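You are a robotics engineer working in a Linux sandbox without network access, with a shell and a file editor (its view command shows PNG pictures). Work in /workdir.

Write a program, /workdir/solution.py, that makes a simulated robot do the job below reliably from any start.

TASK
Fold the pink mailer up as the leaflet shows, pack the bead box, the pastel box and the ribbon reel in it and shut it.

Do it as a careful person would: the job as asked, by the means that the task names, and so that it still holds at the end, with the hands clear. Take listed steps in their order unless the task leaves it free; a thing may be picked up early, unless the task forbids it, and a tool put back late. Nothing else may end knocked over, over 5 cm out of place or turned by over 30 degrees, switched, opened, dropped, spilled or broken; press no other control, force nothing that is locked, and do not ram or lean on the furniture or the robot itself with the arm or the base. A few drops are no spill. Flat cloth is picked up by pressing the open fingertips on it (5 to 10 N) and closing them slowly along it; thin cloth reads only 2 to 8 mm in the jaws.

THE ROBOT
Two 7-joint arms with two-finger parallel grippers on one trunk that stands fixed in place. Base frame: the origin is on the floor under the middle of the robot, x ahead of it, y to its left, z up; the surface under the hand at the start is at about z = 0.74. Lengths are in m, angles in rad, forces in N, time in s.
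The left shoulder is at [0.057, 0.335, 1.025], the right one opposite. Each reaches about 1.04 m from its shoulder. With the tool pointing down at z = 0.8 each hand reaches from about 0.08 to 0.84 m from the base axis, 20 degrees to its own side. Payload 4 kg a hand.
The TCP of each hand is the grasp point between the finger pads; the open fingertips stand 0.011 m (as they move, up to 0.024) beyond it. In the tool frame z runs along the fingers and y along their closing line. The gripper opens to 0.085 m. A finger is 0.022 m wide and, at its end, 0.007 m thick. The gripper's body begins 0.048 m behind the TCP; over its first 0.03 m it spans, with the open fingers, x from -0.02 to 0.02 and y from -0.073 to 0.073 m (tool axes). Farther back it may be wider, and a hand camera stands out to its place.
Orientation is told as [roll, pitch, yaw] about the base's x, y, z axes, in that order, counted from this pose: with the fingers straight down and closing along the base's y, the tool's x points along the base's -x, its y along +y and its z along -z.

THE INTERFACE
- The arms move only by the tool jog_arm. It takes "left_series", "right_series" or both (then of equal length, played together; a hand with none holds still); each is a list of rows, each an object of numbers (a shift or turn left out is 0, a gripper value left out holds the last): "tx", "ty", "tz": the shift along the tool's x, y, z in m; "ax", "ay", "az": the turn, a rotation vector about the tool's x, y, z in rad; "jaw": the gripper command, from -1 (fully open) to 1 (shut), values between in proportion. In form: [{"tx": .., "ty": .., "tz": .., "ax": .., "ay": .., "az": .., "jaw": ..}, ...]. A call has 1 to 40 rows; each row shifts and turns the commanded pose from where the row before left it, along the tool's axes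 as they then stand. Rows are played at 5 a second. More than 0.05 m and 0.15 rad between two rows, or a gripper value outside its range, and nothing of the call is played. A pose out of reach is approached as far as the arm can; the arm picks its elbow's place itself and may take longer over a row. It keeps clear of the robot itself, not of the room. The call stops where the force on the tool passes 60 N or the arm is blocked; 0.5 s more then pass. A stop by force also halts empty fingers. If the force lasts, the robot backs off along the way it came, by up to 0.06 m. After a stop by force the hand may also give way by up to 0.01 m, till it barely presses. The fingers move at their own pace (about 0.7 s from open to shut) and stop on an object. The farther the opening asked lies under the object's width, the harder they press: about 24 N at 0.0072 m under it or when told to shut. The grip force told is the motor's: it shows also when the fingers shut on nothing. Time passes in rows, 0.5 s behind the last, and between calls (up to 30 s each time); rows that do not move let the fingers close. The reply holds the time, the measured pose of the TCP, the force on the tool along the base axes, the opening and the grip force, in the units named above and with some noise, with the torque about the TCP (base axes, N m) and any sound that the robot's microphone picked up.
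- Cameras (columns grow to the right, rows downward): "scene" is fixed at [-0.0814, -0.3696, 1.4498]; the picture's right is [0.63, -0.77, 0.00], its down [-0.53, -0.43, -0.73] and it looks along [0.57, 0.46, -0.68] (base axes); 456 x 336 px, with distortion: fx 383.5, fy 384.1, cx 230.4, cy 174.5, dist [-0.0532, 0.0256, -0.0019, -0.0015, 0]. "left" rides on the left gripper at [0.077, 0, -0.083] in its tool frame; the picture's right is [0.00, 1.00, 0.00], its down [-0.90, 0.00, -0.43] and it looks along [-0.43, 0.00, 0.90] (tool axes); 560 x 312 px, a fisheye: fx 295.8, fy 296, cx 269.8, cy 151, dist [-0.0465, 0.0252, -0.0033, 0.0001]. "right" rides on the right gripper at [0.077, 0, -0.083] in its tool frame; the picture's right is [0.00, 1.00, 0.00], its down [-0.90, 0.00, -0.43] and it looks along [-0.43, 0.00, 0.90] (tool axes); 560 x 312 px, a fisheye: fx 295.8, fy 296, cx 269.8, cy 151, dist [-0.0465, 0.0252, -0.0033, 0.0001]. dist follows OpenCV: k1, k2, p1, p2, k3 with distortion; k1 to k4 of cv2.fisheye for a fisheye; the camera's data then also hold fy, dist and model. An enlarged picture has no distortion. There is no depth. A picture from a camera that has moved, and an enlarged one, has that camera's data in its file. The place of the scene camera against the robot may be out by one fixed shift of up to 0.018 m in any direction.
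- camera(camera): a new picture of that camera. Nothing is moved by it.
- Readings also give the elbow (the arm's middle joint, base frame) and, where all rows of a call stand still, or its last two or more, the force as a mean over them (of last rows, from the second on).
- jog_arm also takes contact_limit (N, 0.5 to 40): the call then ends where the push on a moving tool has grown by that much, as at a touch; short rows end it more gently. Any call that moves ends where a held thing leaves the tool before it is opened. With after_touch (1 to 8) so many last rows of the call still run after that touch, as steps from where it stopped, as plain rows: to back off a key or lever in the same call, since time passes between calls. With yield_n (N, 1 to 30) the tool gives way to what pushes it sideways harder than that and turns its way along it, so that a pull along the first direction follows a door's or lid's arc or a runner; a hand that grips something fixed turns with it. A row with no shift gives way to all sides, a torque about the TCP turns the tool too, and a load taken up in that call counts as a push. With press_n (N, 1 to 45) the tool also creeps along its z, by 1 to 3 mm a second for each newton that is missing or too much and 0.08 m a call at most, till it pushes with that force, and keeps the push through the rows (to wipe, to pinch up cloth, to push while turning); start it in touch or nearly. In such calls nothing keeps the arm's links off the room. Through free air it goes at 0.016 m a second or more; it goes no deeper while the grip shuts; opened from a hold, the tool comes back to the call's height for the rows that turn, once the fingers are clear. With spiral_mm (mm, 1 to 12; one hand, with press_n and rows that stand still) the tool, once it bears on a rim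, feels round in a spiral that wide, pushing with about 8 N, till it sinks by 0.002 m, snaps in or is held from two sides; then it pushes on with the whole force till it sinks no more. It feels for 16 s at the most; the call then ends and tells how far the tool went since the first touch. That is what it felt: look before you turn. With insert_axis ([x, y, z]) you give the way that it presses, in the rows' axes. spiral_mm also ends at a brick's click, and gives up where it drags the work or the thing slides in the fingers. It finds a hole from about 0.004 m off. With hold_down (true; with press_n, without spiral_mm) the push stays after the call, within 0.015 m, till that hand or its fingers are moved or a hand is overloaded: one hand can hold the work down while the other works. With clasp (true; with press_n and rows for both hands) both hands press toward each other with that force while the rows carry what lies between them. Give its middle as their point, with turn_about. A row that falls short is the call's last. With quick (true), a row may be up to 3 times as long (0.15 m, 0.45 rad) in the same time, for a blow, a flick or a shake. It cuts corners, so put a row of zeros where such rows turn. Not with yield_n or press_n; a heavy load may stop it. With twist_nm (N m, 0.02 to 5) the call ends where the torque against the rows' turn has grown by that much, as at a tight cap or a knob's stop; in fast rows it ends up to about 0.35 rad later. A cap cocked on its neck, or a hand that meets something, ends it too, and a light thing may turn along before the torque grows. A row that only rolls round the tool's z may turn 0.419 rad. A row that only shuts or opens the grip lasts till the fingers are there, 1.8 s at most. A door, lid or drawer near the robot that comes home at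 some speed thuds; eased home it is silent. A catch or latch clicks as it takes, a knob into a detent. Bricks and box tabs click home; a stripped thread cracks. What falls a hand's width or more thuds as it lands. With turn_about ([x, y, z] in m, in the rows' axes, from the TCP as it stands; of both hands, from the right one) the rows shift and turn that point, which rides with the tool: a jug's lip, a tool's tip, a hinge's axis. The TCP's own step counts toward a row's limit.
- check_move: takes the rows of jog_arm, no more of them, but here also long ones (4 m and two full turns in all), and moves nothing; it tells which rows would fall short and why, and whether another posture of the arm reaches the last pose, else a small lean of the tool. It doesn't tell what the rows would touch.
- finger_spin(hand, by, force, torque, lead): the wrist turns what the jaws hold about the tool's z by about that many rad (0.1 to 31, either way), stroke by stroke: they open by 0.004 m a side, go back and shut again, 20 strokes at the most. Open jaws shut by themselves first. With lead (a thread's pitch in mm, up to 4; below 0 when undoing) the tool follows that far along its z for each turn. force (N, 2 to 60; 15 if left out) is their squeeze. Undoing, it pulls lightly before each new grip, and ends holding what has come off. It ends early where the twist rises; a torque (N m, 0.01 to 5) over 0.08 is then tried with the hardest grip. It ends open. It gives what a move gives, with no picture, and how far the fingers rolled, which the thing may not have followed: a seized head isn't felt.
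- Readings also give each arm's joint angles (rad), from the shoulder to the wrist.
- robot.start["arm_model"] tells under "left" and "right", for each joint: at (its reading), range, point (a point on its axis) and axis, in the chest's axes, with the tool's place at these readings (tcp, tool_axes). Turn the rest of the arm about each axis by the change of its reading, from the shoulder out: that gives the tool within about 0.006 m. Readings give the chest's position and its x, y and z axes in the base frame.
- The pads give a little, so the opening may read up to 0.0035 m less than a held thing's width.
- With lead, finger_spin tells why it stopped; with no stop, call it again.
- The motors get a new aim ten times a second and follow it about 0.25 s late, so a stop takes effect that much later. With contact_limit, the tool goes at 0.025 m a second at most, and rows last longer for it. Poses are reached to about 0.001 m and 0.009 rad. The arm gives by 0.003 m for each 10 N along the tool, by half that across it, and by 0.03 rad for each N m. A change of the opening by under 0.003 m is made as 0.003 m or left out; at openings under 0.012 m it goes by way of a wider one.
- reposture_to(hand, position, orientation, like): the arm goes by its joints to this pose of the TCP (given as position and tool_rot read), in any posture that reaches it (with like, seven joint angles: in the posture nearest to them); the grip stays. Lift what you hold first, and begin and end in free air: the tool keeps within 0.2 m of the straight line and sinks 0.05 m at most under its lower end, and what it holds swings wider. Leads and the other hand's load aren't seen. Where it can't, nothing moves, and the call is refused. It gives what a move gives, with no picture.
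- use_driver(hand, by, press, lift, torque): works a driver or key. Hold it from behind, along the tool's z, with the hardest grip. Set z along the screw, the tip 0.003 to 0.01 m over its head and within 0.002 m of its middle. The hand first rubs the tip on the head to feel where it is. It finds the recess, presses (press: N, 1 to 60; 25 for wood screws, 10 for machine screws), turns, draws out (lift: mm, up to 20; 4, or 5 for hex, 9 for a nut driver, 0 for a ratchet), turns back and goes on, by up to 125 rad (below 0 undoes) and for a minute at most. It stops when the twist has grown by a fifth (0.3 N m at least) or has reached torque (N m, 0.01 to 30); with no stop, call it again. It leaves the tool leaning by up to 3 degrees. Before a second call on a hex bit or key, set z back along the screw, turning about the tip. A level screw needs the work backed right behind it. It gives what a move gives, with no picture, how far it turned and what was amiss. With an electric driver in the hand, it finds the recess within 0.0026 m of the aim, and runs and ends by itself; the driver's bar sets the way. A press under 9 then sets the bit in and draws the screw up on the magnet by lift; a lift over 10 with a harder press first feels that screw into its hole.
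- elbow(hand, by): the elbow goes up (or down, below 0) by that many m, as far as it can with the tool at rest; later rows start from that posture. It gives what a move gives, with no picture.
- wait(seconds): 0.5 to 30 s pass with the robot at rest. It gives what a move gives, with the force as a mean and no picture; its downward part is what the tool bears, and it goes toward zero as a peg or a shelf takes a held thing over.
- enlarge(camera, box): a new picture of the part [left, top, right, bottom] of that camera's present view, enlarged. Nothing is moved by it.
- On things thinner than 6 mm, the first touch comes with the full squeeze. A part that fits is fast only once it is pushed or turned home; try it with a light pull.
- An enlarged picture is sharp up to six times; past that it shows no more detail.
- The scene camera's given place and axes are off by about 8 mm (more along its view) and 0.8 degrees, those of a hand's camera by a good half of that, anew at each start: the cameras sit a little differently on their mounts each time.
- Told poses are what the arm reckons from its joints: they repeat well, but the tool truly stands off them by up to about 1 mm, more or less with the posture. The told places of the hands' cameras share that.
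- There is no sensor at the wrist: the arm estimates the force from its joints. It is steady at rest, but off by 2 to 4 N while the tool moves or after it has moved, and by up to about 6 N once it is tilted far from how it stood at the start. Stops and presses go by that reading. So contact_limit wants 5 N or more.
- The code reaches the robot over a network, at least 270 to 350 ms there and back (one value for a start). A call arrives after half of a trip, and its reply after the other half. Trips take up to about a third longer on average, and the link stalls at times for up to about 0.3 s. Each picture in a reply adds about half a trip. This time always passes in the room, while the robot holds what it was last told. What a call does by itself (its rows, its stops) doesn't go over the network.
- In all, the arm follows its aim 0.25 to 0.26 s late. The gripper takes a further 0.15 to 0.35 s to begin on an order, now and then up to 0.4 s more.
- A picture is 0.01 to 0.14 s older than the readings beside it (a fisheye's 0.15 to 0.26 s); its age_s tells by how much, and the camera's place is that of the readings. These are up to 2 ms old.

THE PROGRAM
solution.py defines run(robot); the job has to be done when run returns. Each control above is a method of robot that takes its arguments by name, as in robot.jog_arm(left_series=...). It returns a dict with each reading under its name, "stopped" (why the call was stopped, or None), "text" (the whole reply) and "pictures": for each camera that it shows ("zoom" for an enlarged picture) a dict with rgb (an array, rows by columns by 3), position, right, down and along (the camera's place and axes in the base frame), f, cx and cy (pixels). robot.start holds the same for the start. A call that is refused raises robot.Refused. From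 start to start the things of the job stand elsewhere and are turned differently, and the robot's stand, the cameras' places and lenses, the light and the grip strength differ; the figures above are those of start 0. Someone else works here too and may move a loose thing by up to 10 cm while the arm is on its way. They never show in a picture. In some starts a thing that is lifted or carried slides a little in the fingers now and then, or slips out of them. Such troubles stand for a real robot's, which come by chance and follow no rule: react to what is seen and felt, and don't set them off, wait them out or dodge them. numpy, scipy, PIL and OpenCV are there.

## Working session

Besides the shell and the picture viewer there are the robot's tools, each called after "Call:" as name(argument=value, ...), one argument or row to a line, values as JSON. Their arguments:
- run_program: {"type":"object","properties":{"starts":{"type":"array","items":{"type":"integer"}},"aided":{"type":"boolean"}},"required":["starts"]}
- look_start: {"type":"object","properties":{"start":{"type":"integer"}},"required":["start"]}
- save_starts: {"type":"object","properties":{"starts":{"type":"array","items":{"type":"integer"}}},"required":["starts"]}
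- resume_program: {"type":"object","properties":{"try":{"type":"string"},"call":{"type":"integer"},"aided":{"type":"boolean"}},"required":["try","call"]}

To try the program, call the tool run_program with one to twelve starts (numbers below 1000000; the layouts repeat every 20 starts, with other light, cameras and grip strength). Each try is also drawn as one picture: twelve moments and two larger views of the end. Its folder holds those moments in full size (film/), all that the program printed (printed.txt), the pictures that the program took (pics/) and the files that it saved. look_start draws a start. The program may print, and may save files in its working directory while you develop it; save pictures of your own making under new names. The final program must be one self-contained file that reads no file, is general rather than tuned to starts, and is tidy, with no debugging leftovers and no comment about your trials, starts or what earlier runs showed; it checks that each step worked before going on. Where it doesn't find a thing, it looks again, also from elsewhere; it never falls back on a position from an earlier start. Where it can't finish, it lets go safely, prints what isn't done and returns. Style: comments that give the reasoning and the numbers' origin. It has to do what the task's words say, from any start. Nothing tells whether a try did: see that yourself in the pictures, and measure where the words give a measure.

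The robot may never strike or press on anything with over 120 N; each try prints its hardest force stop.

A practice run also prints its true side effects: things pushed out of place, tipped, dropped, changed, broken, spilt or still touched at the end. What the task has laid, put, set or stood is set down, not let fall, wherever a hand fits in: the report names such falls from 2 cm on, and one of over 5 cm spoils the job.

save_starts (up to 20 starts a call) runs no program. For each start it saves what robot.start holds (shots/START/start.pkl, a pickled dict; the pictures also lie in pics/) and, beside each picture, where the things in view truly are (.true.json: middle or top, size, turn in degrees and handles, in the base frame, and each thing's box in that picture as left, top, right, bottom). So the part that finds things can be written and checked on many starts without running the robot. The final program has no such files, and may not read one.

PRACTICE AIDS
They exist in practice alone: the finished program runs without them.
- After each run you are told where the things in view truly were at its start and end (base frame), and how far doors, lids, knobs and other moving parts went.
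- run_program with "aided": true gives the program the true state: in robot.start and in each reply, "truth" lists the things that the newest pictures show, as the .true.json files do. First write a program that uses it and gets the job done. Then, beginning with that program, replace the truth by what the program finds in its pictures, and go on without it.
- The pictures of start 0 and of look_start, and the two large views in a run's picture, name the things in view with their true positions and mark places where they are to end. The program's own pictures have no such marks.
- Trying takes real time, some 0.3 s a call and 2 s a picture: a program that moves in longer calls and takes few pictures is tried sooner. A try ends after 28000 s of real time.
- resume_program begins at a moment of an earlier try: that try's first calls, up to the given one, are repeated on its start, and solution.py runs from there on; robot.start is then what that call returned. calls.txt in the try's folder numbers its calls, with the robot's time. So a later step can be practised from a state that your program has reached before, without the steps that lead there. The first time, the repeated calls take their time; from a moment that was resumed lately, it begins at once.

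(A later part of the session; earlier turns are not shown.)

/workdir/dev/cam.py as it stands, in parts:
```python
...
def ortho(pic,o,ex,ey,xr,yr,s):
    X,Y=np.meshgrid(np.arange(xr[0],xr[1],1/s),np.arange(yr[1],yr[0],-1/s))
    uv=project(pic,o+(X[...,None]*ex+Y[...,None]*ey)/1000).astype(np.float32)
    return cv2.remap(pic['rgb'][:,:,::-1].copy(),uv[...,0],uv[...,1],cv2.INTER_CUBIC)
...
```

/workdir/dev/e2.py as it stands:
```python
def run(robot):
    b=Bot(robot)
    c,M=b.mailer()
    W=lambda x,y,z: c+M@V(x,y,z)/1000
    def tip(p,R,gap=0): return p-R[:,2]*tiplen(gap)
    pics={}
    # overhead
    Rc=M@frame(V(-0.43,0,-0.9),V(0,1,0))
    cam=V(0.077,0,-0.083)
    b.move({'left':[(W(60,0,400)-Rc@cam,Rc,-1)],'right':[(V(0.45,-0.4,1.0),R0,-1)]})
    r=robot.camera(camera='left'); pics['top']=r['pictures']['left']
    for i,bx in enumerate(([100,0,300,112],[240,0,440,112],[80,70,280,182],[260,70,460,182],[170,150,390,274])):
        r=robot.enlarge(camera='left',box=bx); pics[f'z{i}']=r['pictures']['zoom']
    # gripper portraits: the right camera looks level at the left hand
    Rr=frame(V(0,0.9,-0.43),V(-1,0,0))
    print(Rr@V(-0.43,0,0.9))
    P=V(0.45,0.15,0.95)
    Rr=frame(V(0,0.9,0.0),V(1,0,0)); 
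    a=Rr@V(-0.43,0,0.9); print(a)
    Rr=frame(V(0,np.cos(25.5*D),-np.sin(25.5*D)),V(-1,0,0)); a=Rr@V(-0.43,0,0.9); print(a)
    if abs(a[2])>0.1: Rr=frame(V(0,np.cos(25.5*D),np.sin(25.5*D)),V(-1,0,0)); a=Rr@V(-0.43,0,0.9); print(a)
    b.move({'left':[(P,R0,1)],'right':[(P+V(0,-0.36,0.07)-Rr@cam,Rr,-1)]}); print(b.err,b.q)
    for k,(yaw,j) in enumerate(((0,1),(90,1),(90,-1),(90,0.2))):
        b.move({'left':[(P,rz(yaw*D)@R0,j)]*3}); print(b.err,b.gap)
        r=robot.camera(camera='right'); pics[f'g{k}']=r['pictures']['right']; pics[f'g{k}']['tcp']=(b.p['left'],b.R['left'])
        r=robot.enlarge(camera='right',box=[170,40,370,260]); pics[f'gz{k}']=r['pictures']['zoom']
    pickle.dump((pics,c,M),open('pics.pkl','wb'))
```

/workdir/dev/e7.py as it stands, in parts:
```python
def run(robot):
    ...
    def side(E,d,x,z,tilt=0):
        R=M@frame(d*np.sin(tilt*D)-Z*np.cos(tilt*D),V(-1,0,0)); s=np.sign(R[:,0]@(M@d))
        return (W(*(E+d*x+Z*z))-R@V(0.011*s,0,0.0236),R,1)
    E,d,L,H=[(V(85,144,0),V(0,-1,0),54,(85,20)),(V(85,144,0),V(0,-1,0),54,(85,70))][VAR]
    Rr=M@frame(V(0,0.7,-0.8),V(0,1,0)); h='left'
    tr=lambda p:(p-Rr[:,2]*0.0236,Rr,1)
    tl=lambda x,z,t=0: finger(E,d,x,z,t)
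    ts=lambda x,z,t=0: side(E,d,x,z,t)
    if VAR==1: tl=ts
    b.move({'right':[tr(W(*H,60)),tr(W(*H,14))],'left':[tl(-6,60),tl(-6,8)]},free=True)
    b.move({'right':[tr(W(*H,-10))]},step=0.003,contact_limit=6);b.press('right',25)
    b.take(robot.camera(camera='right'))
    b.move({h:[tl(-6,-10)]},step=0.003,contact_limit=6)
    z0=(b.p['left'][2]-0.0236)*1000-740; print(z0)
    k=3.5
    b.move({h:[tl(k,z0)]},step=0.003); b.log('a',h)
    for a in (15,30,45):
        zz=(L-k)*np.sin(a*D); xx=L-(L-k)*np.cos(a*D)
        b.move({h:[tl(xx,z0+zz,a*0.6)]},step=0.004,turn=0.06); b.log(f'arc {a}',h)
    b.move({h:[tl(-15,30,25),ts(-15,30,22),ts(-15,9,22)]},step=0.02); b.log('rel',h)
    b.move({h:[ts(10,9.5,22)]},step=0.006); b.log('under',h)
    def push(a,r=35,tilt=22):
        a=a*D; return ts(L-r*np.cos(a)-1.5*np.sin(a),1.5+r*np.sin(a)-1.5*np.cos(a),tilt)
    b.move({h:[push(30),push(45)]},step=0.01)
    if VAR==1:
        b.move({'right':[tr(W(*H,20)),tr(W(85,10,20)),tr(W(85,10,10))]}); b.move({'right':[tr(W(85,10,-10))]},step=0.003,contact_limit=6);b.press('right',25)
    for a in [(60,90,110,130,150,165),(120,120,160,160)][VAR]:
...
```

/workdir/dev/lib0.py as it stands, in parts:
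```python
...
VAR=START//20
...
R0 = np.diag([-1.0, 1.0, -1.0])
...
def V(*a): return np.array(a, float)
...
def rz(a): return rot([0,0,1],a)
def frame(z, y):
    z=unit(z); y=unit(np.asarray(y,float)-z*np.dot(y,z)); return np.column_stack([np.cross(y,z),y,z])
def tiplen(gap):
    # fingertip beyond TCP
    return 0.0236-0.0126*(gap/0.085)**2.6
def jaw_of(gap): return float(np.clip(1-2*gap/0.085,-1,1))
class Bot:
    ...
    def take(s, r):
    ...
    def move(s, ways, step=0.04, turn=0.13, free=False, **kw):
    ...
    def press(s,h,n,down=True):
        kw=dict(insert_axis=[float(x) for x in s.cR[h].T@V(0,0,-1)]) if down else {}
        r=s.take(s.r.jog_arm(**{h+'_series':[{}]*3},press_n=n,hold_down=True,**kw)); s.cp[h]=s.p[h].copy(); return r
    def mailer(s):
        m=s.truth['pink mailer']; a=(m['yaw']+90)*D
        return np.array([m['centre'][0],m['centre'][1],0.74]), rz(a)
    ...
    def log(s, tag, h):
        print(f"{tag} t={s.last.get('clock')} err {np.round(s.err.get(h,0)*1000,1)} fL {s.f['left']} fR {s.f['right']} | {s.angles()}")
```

Call:
run_program(
  starts=[11,31],
  aided=true,
)

```text
start 11: the program ran to its end; ended at 50 s after 25 calls; force stops 0; side effects: order box back is still touched; picture: runs/016_start11/film.png
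truly, at the start (base frame, m): pink mailer middle [0.406, 0.041, 0.741], turned -82.0 degrees; bead box middle [0.427, -0.313, 0.749], turned 42.0 degrees; pink mailer inside top [0.41, 0.041, 0.743], turned -82.0 degrees; pastel box middle [0.556, 0.334, 0.748], turned -3.0 degrees; ribbon reel middle [0.589, -0.267, 0.749], turned 51.0 degrees; pink mailer left back ear middle [0.479, 0.168, 0.741], turned to 0.0 degrees (shut 90.0, open 0.0); pink mailer left lid wing middle [0.57, 0.169, 0.741], turned to 0.0 degrees (shut 90.0, open 0.0); pink mailer left outer wall middle [0.389, 0.165, 0.741], turned to -0.0 degrees (shut 90.0, open 0.0); pink mailer left wall top middle [0.385, 0.199, 0.741], turned to 0.0 degrees (shut 90.0, open 0.0); pink mailer left inner wall middle [0.38, 0.233, 0.741], turned to 0.0 degrees (shut 90.0, open 0.0); pink mailer back wall middle [0.495, 0.053, 0.741], turned to -0.0 degrees (shut 90.0, open 0.0); pink mailer lid middle [0.584, 0.064, 0.741], turned to -0.0 degrees (shut 90.0, open 0.0); pink mailer tuck flap middle [0.668, 0.076, 0.741], turned to -0.0 degrees (shut 90.0, open 0.0); pink mailer right inner wall middle [0.431, -0.152, 0.741], turned to 0.0 degrees (shut 90.0, open 0.0); pink mailer left front ear middle [0.302, 0.144, 0.741], turned to -0.0 degrees (shut 90.0, open 0.0); pink mailer right wall top middle [0.427, -0.118, 0.741], turned to 0.0 degrees (shut 90.0, open 0.0)
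truly, at the end (base frame, m): pink mailer middle [0.406, 0.042, 0.742], turned -83.0 degrees; bead box middle [0.427, -0.313, 0.749], turned 42.0 degrees; pink mailer inside top [0.41, 0.042, 0.743], turned -83.0 degrees; pastel box middle [0.556, 0.334, 0.748], turned -3.0 degrees; ribbon reel middle [0.589, -0.267, 0.749], turned 51.0 degrees; pink mailer back wall middle [0.496, 0.053, 0.741], turned to 0.0 degrees (shut 90.0, open 0.0); pink mailer left back ear middle [0.483, 0.143, 0.768], turned to 88.7 degrees (shut 90.0, open 0.0); pink mailer left outer wall middle [0.39, 0.165, 0.742], turned to 0.0 degrees (shut 90.0, open 0.0); pink mailer left wall top middle [0.385, 0.2, 0.742], turned to -0.0 degrees (shut 90.0, open 0.0); pink mailer lid middle [0.584, 0.065, 0.741], turned to 0.0 degrees (shut 90.0, open 0.0); pink mailer left inner wall middle [0.381, 0.234, 0.742], turned to -0.0 degrees (shut 90.0, open 0.0); pink mailer left lid wing middle [0.571, 0.169, 0.742], turned to 0.2 degrees (shut 90.0, open 0.0); pink mailer right back ear middle [0.51, -0.062, 0.742], turned to 0.1 degrees (shut 90.0, open 0.0); pink mailer right lid wing middle [0.598, -0.039, 0.742], turned to 0.1 degrees (shut 90.0, open 0.0); pink mailer right outer wall middle [0.422, -0.082, 0.742], turned to 0.0 degrees (shut 90.0, open 0.0); pink mailer front wall middle [0.317, 0.03, 0.742], turned to -0.0 degrees (shut 90.0, open 0.0)
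truly, parts that move: pink mailer left back ear turns from 90 (shut) to 0 (open) degrees: 0 at the start, 0 to 172 on the way, 88.7 at the end; pink mailer left lid wing turns from 90 (shut) to 0 (open) degrees: 0 at the start, 0 to 0.2 on the way, 0.2 at the end; pink mailer left outer wall turns from 90 (shut) to 0 (open) degrees: -0 at the start, -0 to -0 on the way, 0 at the end; pink mailer left wall top turns from 90 (shut) to 0 (open) degrees: 0 at the start, 0 to 0 on the way, -0 at the end; pink mailer left inner wall turns from 90 (shut) to 0 (open) degrees: 0 at the start, 0 to 0 on the way, -0 at the end; pink mailer back wall turns from 90 (shut) to 0 (open) degrees: -0 at the start, -0 to -0 on the way, 0 at the end; pink mailer lid turns from 90 (shut) to 0 (open) degrees: -0 at the start, -0 to -0 on the way, 0 at the end; pink mailer tuck flap turns from 90 (shut) to 0 (open) degrees: -0 at the start, -0 to -0 on the way, -0 at the end
0.20000000000004547
a t=10.5 err [-0.1  2.3  0.1] fL [-1.7  4.5  3. ] fR [-5.4 -6.8 25. ] | M 406,41,1 y8 t0 | 
arc 15 t=11.8 err [-0.1  2.  -0.1] fL [-0.9  5.2  1.8] fR [-5.3 -7.3 25.5] | M 406,41,1 y8 t0 | LBE13.3
arc 30 t=13.2 err [ 0.4  2.7 -0.4] fL [0.2 6.5 4.3] fR [-5.  -6.6 24.6] | M 406,41,1 y8 t0 | LBE26.2
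arc 45 t=14.6 err [0.3 3.2 1.2] fL [-0.7  7.8  6. ] fR [-5.2 -7.5 25.2] | M 406,41,1 y8 t0 | LBE40.7
rel t=18.8 err [ 1.  -0.5 -0.5] fL [0.8 1.5 2. ] fR [-5.1 -6.6 24.7] | M 406,41,1 y8 t0 | LBE15.8
under t=20.5 err [ 1.   0.  -0.3] fL [1.1 1.9 3.4] fR [-4.8 -6.4 24.7] | M 406,41,1 y8 t0 | LBE25.1
in 60 t=23.1 err [ 0.6 -0.3 -0.3] fL [0.4 2.  1.8] fR [-4.9 -6.5 24.6] | M 406,41,1 y8 t0 | LBE62.3
rel t=24.3 err [ 0.2 -0.5 -0.4] fL [0.4 0.9 2. ] fR [-4.8 -6.6 24.9] | M 406,41,1 y8 t0 | LBE39.8
in 90 t=25.8 err [ 0.6 -0.3 -0.3] fL [0.  2.1 1.5] fR [-4.9 -6.2 24.8] | M 406,41,1 y8 t0 | LBE90.0
rel t=27.4 err [ 0.8 -0.2 -0.2] fL [0.3 0.4 1.2] fR [-4.9 -6.4 24.8] | M 406,41,1 y8 t0 | LBE43.7
in 110 t=29.2 err [ 0.9 -0.   0.1] fL [0.1 2.8 2.7] fR [-4.9 -6.1 24.8] | M 406,41,1 y8 t0 | LBE109.6
rel t=31.0 err [ 0.2 -0.3 -0.4] fL [0.4 1.2 2.2] fR [-4.8 -6.2 24.7] | M 406,41,1 y8 t0 | LBE54.2
in 130 t=33.0 err [0.5 0.1 0.1] fL [1.2 2.4 1.7] fR [-4.7 -6.2 24.8] | M 406,41,1 y8 t0 | LBE129.3
rel t=35.0 err [ 1.1  0.1 -0.4] fL [-0.7 -0.1  1.3] fR [-4.6 -6.  24.8] | M 406,41,1 y8 t0 | LBE65.5
in 150 t=37.1 err [ 0.9 -0.4 -0.4] fL [-0.3  1.6  3.4] fR [-4.2 -6.4 25. ] | M 406,41,1 y7 t0 | LBE150.6
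rel t=39.3 err [ 0.8 -0.6 -0.9] fL [1.5 0.9 2.4] fR [-4.3 -6.4 24.8] | M 406,41,1 y7 t0 | LBE76.7
in 165 t=41.7 err [ 0.8 -0.   1. ] fL [-0.1  1.9  7.9] fR [-4.  -5.9 24.3] | M 406,41,1 y7 t0 | LBE172.0
rel t=43.9 err [ 0.7 -0.3 -0.1] fL [0.1 0.5 1.6] fR [-4.1 -6.2 24.6] | M 406,41,1 y7 t0 | LBE88.7
wait t=49.7 err [ 0.7 -0.3 -0.1] fL [0.2 0.1 1.7] fR [-4.  -6.  24.6] | M 406,42,1 y7 t0 | LBE88.7

start 31: the program ran to its end; ended at 49 s after 24 calls; force stops 0; side effects: order box back is still touched; picture: runs/016_start31/film.png
truly, at the start (base frame, m): pink mailer middle [0.406, 0.041, 0.741], turned -82.0 degrees; bead box middle [0.427, -0.313, 0.749], turned 42.0 degrees; pink mailer inside top [0.41, 0.041, 0.743], turned -82.0 degrees; pastel box middle [0.556, 0.334, 0.748], turned -3.0 degrees; ribbon reel middle [0.589, -0.267, 0.749], turned 51.0 degrees; pink mailer left back ear middle [0.479, 0.168, 0.741], turned to 0.0 degrees (shut 90.0, open 0.0); pink mailer left lid wing middle [0.57, 0.169, 0.741], turned to 0.0 degrees (shut 90.0, open 0.0); pink mailer left wall top middle [0.385, 0.199, 0.741], turned to 0.0 degrees (shut 90.0, open 0.0); pink mailer left inner wall middle [0.38, 0.233, 0.741], turned to 0.0 degrees (shut 90.0, open 0.0); pink mailer left outer wall middle [0.389, 0.165, 0.741], turned to -0.0 degrees (shut 90.0, open 0.0); pink mailer right inner wall middle [0.431, -0.152, 0.741], turned to 0.0 degrees (shut 90.0, open 0.0); pink mailer right wall top middle [0.427, -0.118, 0.741], turned to 0.0 degrees (shut 90.0, open 0.0); pink mailer back wall middle [0.495, 0.053, 0.741], turned to -0.0 degrees (shut 90.0, open 0.0); pink mailer right back ear middle [0.509, -0.063, 0.741], turned to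 0.0 degrees (shut 90.0, open 0.0); pink mailer right outer wall middle [0.422, -0.083, 0.741], turned to -0.0 degrees (shut 90.0, open 0.0); pink mailer lid middle [0.584, 0.064, 0.741], turned to -0.0 degrees (shut 90.0, open 0.0)
truly, at the end (base frame, m): pink mailer middle [0.41, 0.019, 0.742], turned -84.0 degrees; bead box middle [0.427, -0.313, 0.749], turned 42.0 degrees; pink mailer inside top [0.414, 0.019, 0.743], turned -84.0 degrees; pastel box middle [0.556, 0.334, 0.748], turned -3.0 degrees; ribbon reel middle [0.589, -0.267, 0.749], turned 51.0 degrees; pink mailer back wall middle [0.5, 0.028, 0.741], turned to 0.1 degrees (shut 90.0, open 0.0); pink mailer left back ear middle [0.488, 0.129, 0.765], turned to 63.2 degrees (shut 90.0, open 0.0); pink mailer left wall top middle [0.394, 0.178, 0.742], turned to -0.0 degrees (shut 90.0, open 0.0); pink mailer left inner wall middle [0.39, 0.212, 0.742], turned to -0.0 degrees (shut 90.0, open 0.0); pink mailer left outer wall middle [0.397, 0.143, 0.742], turned to 0.3 degrees (shut 90.0, open 0.0); pink mailer lid middle [0.588, 0.037, 0.742], turned to 0.2 degrees (shut 90.0, open 0.0); pink mailer left lid wing middle [0.578, 0.142, 0.742], turned to 1.0 degrees (shut 90.0, open 0.0); pink mailer right back ear middle [0.51, -0.088, 0.742], turned to 0.1 degrees (shut 90.0, open 0.0); pink mailer right lid wing middle [0.6, -0.068, 0.742], turned to 0.1 degrees (shut 90.0, open 0.0); pink mailer right outer wall middle [0.423, -0.106, 0.742], turned to 0.0 degrees (shut 90.0, open 0.0); pink mailer left front ear middle [0.309, 0.125, 0.742], turned to 0.0 degrees (shut 90.0, open 0.0)
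truly, parts that move: pink mailer left back ear turns from 90 (shut) to 0 (open) degrees: 0 at the start, 0 to 120.7 on the way, 63.2 at the end; pink mailer left lid wing turns from 90 (shut) to 0 (open) degrees: 0 at the start, 0 to 1 on the way, 1 at the end; pink mailer left wall top turns from 90 (shut) to 0 (open) degrees: 0 at the start, 0 to 0 on the way, -0 at the end; pink mailer left inner wall turns from 90 (shut) to 0 (open) degrees: 0 at the start, 0 to 0 on the way, -0 at the end; pink mailer left outer wall turns from 90 (shut) to 0 (open) degrees: -0 at the start, -0 to 0.3 on the way, 0.3 at the end; pink mailer right inner wall turns from 90 (shut) to 0 (open) degrees: 0 at the start, 0 to 0 on the way, 0 at the end; pink mailer right wall top turns from 90 (shut) to 0 (open) degrees: 0 at the start, 0 to 0 on the way, 0 at the end; pink mailer back wall turns from 90 (shut) to 0 (open) degrees: -0 at the start, -0 to 0.1 on the way, 0.1 at the end
0.0
a t=11.5 err [-0.4  3.3  0.4] fL [-2.4  6.5  1. ] fR [-5.2 -7.  25.7] | M 406,41,1 y8 t0 | 
arc 15 t=13.2 err [-0.2  3.7 -0.6] fL [-3.   8.4 -0.1] fR [-5.1 -6.9 25.7] | M 406,41,1 y8 t0 | LBE13.0
arc 30 t=14.7 err [-0.6  4.4  0.2] fL [-3.9 10.9  3.4] fR [-4.9 -6.8 25.6] | M 406,41,1 y8 t0 | LBE27.0
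arc 45 t=16.1 err [-0.5  4.2  2.4] fL [-4.3 10.5  8.1] fR [-5.  -7.2 25.8] | M 406,41,1 y8 t0 | LBE42.7
rel t=18.1 err [ 0.  -1.  -0.4] fL [-1.2  1.6 -0.3] fR [-4.8 -6.4 25.3] | M 406,41,1 y8 t0 | LBE17.0
under t=19.9 err [ 0.4 -1.3  0.2] fL [-0.7  2.7  0.1] fR [-4.8 -6.4 25.5] | M 406,41,1 y8 t0 | LBE27.1
in 120 t=27.7 err [ 0.1  0.6 21.9] fL [-12.   10.4  50. ] fR [-3.1 -7.2 25.8] | M 410,18,1 y6 t0 | LBE79.4 LLW1.0
rel t=29.6 err [-0.6 -0.8  0.2] fL [-0.7  0.4  0.4] fR [-3.7 -7.2 25. ] | M 410,18,1 y6 t0 | LBE29.4 LLW1.0
in 120 t=31.5 err [-1.9 -0.1 21.8] fL [-15.1  10.4  49.3] fR [-2.6 -6.2 23.4] | M 410,18,1 y6 t0 | LBE80.3 LLW1.0
rel t=33.3 err [-0.1 -1.   0.4] fL [-1.4 -0.4  0.6] fR [-3.4 -7.  24.9] | M 410,18,1 y6 t0 | LBE30.2 LLW1.0
in 160 t=35.6 err [ 0.3 -0.3  0.9] fL [-0.5  2.3  0.9] fR [-3.3 -6.7 24.7] | M 410,18,1 y6 t0 | LBE120.7 LLW1.0
rel t=37.9 err [-0.  -0.8  0.4] fL [-1.4  1.3  0.3] fR [-3.3 -6.8 24.7] | M 410,19,1 y6 t0 | LBE60.4 LLW1.0
in 160 t=40.1 err [ 0.1 -0.   1. ] fL [-0.4  3.3  1.4] fR [-3.2 -6.5 24.6] | M 410,19,1 y6 t0 | LBE120.1 LLW1.0
rel t=42.5 err [-0.3 -0.7 -0.4] fL [-0.8  1.   0.1] fR [-3.2 -6.7 24.6] | M 410,19,1 y6 t0 | LBE63.2 LLW1.0
wait t=48.4 err [-0.3 -0.7 -0.4] fL [-0.8  1.  -0.1] fR [-3.  -6.3 24.5] | M 410,19,1 y6 t0 | LBE63.2 LLW1.0
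```

```bash
cd /workdir
python3 - <<'E'
s=open('/workdir/dev/e7.py').read()
s=s[:s.index("    if VAR==1:\n        b.move({'right'")]
s=s.replace("if VAR==1: tl=ts","tl=ts").replace("for a in (15,30,45):","for a in (15,30,45):").replace("; b.log(f'arc {a}',h)","").replace("; b.log('a',h)","")
s+='''    def go(a,w=0):
        b.move({h:[push(x) for x in range(40,a,20)]+[push(a)]},step=0.02)
        if w: b.take(robot.wait(seconds=w))
        m=b.truth['pink mailer left back ear']['now']; f=b.f[h]
        b.move({h:[push(x) for x in range(a-20,45,-20)]+[push(40)]},step=0.02); print(a,w,m,b.truth['pink mailer left back ear']['now'],f,b.f[h])
    for a,w in ((120,0),(120,0),(120,0),(120,0),(120,10),(120,0),(120,10),(165,0),(165,0),(165,0),(165,5),(170,0)): go(a,w)
    b.take(robot.wait(seconds=10)); b.log('wait',h)
'''
open('/workdir/dev/e8.py','w').write(s)
E
cat dev/lib0.py dev/e8.py > solution.py
```

```text
(no output)
```

Call:
run_program(
  starts=[11],
  aided=true,
)

```text
start 11: the program ran to its end; ended at 105 s after 40 calls; force stops 0; side effects: order box back is still touched; picture: runs/017_start11/film.png
truly, at the start (base frame, m): pink mailer middle [0.406, 0.041, 0.741], turned -82.0 degrees; bead box middle [0.427, -0.313, 0.749], turned 42.0 degrees; pink mailer inside top [0.41, 0.041, 0.743], turned -82.0 degrees; pastel box middle [0.556, 0.334, 0.748], turned -3.0 degrees; ribbon reel middle [0.589, -0.267, 0.749], turned 51.0 degrees; pink mailer left back ear middle [0.479, 0.168, 0.741], turned to 0.0 degrees (shut 90.0, open 0.0); pink mailer left lid wing middle [0.57, 0.169, 0.741], turned to 0.0 degrees (shut 90.0, open 0.0); pink mailer left outer wall middle [0.389, 0.165, 0.741], turned to -0.0 degrees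 (shut 90.0, open 0.0); pink mailer left wall top middle [0.385, 0.199, 0.741], turned to 0.0 degrees (shut 90.0, open 0.0); pink mailer left inner wall middle [0.38, 0.233, 0.741], turned to 0.0 degrees (shut 90.0, open 0.0); pink mailer back wall middle [0.495, 0.053, 0.741], turned to -0.0 degrees (shut 90.0, open 0.0); pink mailer lid middle [0.584, 0.064, 0.741], turned to -0.0 degrees (shut 90.0, open 0.0); pink mailer tuck flap middle [0.668, 0.076, 0.741], turned to -0.0 degrees (shut 90.0, open 0.0); pink mailer right inner wall middle [0.431, -0.152, 0.741], turned to 0.0 degrees (shut 90.0, open 0.0); pink mailer left front ear middle [0.302, 0.144, 0.741], turned to -0.0 degrees (shut 90.0, open 0.0); pink mailer right wall top middle [0.427, -0.118, 0.741], turned to 0.0 degrees (shut 90.0, open 0.0)
truly, at the end (base frame, m): pink mailer middle [0.406, 0.042, 0.742], turned -83.0 degrees; bead box middle [0.427, -0.313, 0.749], turned 42.0 degrees; pink mailer inside top [0.41, 0.042, 0.743], turned -83.0 degrees; pastel box middle [0.556, 0.334, 0.748], turned -3.0 degrees; ribbon reel middle [0.589, -0.267, 0.749], turned 51.0 degrees; pink mailer back wall middle [0.496, 0.054, 0.741], turned to 0.0 degrees (shut 90.0, open 0.0); pink mailer left back ear middle [0.484, 0.137, 0.767], turned to 103.1 degrees (shut 90.0, open 0.0); pink mailer left outer wall middle [0.39, 0.166, 0.742], turned to 0.0 degrees (shut 90.0, open 0.0); pink mailer left wall top middle [0.386, 0.2, 0.742], turned to -0.0 degrees (shut 90.0, open 0.0); pink mailer lid middle [0.584, 0.065, 0.741], turned to 0.0 degrees (shut 90.0, open 0.0); pink mailer left lid wing middle [0.571, 0.17, 0.742], turned to 0.2 degrees (shut 90.0, open 0.0); pink mailer left inner wall middle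 [0.381, 0.234, 0.742], turned to -0.0 degrees (shut 90.0, open 0.0); pink mailer right back ear middle [0.51, -0.062, 0.742], turned to 0.1 degrees (shut 90.0, open 0.0); pink mailer right lid wing middle [0.599, -0.039, 0.742], turned to 0.1 degrees (shut 90.0, open 0.0); pink mailer right outer wall middle [0.423, -0.082, 0.742], turned to 0.0 degrees (shut 90.0, open 0.0); pink mailer front wall middle [0.317, 0.03, 0.742], turned to -0.0 degrees (shut 90.0, open 0.0)
truly, parts that move: pink mailer left back ear turns from 90 (shut) to 0 (open) degrees: 0 at the start, 0 to 172 on the way, 103.1 at the end; pink mailer left lid wing turns from 90 (shut) to 0 (open) degrees: 0 at the start, 0 to 0.2 on the way, 0.2 at the end; pink mailer left outer wall turns from 90 (shut) to 0 (open) degrees: -0 at the start, -0 to -0 on the way, 0 at the end; pink mailer left wall top turns from 90 (shut) to 0 (open) degrees: 0 at the start, 0 to 0 on the way, -0 at the end; pink mailer left inner wall turns from 90 (shut) to 0 (open) degrees: 0 at the start, 0 to 0 on the way, -0 at the end; pink mailer back wall turns from 90 (shut) to 0 (open) degrees: -0 at the start, -0 to -0 on the way, 0 at the end; pink mailer lid turns from 90 (shut) to 0 (open) degrees: -0 at the start, -0 to -0 on the way, 0 at the end; pink mailer tuck flap turns from 90 (shut) to 0 (open) degrees: -0 at the start, -0 to -0 on the way, -0 at the end
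0.20000000000004547
rel t=17.0 err [-0.6  0.4 -0.3] fL [-0.6  0.4  2. ] fR [-5.3 -6.4 24.8] | M 406,41,1 y8 t0 | LBE17.0
under t=18.8 err [ 0.5  0.4 -0.2] fL [0.9 1.9 1.6] fR [-5.3 -6.4 24.9] | M 406,41,1 y8 t0 | LBE24.7
120 0 119.2 59.3 [1.4 1.  3.7] [1.  0.8 2. ]
120 0 119.8 62.1 [-0.7  2.   2.4] [0.4 1.2 3.5]
120 0 119.7 64.2 [0.2 2.8 1.9] [1.7 0.2 2.3]
120 0 120.3 65.7 [1.4 2.4 1.4] [-0.2  0.6  2. ]
120 10 119.3 69.9 [-0.3  1.7  3. ] [-0.2  0.8  2.2]
120 0 119.9 70.0 [0.5 1.6 1.8] [0.1 0.2 2.7]
120 10 119.9 70.7 [0.9 1.6 2.3] [0.6 0.2 2. ]
165 0 172.0 88.9 [-2.4  4.   6.7] [1.  1.7 1.4]
165 0 172.0 93.0 [-0.7  2.1  6.8] [1.1 0.2 1.6]
165 0 172.0 95.9 [-1.4  3.8  8. ] [-0.8  1.1  2. ]
165 5 172.0 102.9 [-0.7  2.7  5.9] [-0.6  0.5  2.1]
170 0 172.0 103.2 [-2.8  4.8 11.5] [ 0.5 -0.2  2.3]
wait t=104.6 err [ 0.2 -0.2 -0. ] fL [ 0.1 -0.4  2.5] fR [-3.7 -4.  23.8] | M 406,42,1 y7 t0 | LBE103.1
```

```bash
cd /workdir
python3 - <<'E'
import sys; sys.path.insert(0,'/workdir/dev')
import pickle, numpy as np, cv2, json
from cam import *
ims=[]
for s in range(20):
    d=pickle.load(open(f'/workdir/shots/{s}/start.pkl','rb'))
    p=d['pictures']['scene']
    # ex=-y (right), ey=+x (up)
    im=ortho(p,np.array([0,0,0.74]),np.array([0,-1,0]),np.array([1,0,0]),(-480,480),(100,850),0.33)
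    for x in (200,250,300,700): cv2.line(im,(0,int((850-x)*.33)),(12,int((850-x)*.33)),(0,255,255),1); cv2.line(im,(150,int((850-x)*.33)),(166,int((850-x)*.33)),(0,255,255),1)
    cv2.putText(im,str(s),(20,16),0,0.6,(0,0,255),2); ims.append(im)
cv2.imwrite('/workdir/dev/m1.png',np.vstack([np.hstack(ims[i:i+5]) for i in range(0,20,5)]))
E
cat > dev/e9.py <<'E'
def run(robot):
    b=Bot(robot)
    c,M=b.mailer()
    W=lambda x,y,z: c+M@V(x,y,z)/1000
    Z=V(0,0,1)
    mode,k,gap=[('side',5.5,0),('side',8,0),('back',6.5,0),('side',8,0.085)][VAR]
    j=jaw_of(gap); TL=tiplen(gap)
    E,d,L=V(-122,30 if gap==0 else 0,0),V(1,0,0),63.2
    def tl(x,z,tilt=0):
        zz=d*np.sin(tilt*D)-Z*np.cos(tilt*D)
        if mode=='back': R=M@frame(zz,-d); lead=V(0,-0.007,TL)
        else: R=M@frame(zz,V(0,1,0)); lead=V(-0.011,0,TL)
        return (W(*(E+d*x+Z*z))-R@lead,R,j)
    h='left'
    Rr=M@frame(V(-0.45,0,-0.9),V(0,-1,0)); Rr0=M@rz(-90*D)@R0
    tr=lambda p,R=Rr:(p-R[:,2]*0.011,R,-1)
    b.move({'right':[tr(W(60,-100,150),Rr0),tr(W(0,10,60)),tr(W(0,10,16))],'left':[tl(-40,150),tl(-6,60),tl(-6,8)]},free=True); print(b.err)
    b.move({'right':[tr(W(0,10,-10))]},step=0.003,contact_limit=6);b.press('right',42)
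    b.take(robot.camera(camera='right'))
    b.move({h:[tl(-6,-10)]},step=0.003,contact_limit=6)
    z0=(b.p['left'][2]-TL)*1000-740; print(z0)
    b.move({h:[tl(k,z0-0.5)]},step=0.004); b.log('a',h)
    def arc(a): return tl(L-(L-k)*np.cos(a*D),z0+(L-k)*np.sin(a*D),a*0.6)
    b.move({h:[arc(a) for a in (4,8,12,16,20)]},step=0.01); b.log('arc20',h)
    b.move({h:[arc(a) for a in (25,30,35,40)]},step=0.01); b.log('arc40',h)
    b.move({h:[tl(-20,50,10)]},step=0.02); b.log('rel',h)
    n=[25,12,18,35][VAR]
    b.move({'right':[(b.cp['right']+V(0,0,0.02),Rr,-1),tr(W(0,10,12))]}); b.move({'right':[tr(W(0,10,-10))]},step=0.003,contact_limit=6); b.press('right',n); b.log('p','right')
    for dy in (-0.04,0.04):
        b.move({'right':[(b.cp['right']+V(0,dy,0),Rr,-1)]},step=0.008,press_n=n,insert_axis=[float(x) for x in Rr.T@-Z]); b.log('drag','right')
E
cat dev/lib0.py dev/e9.py > solution.py
```

```text
(no output)
```

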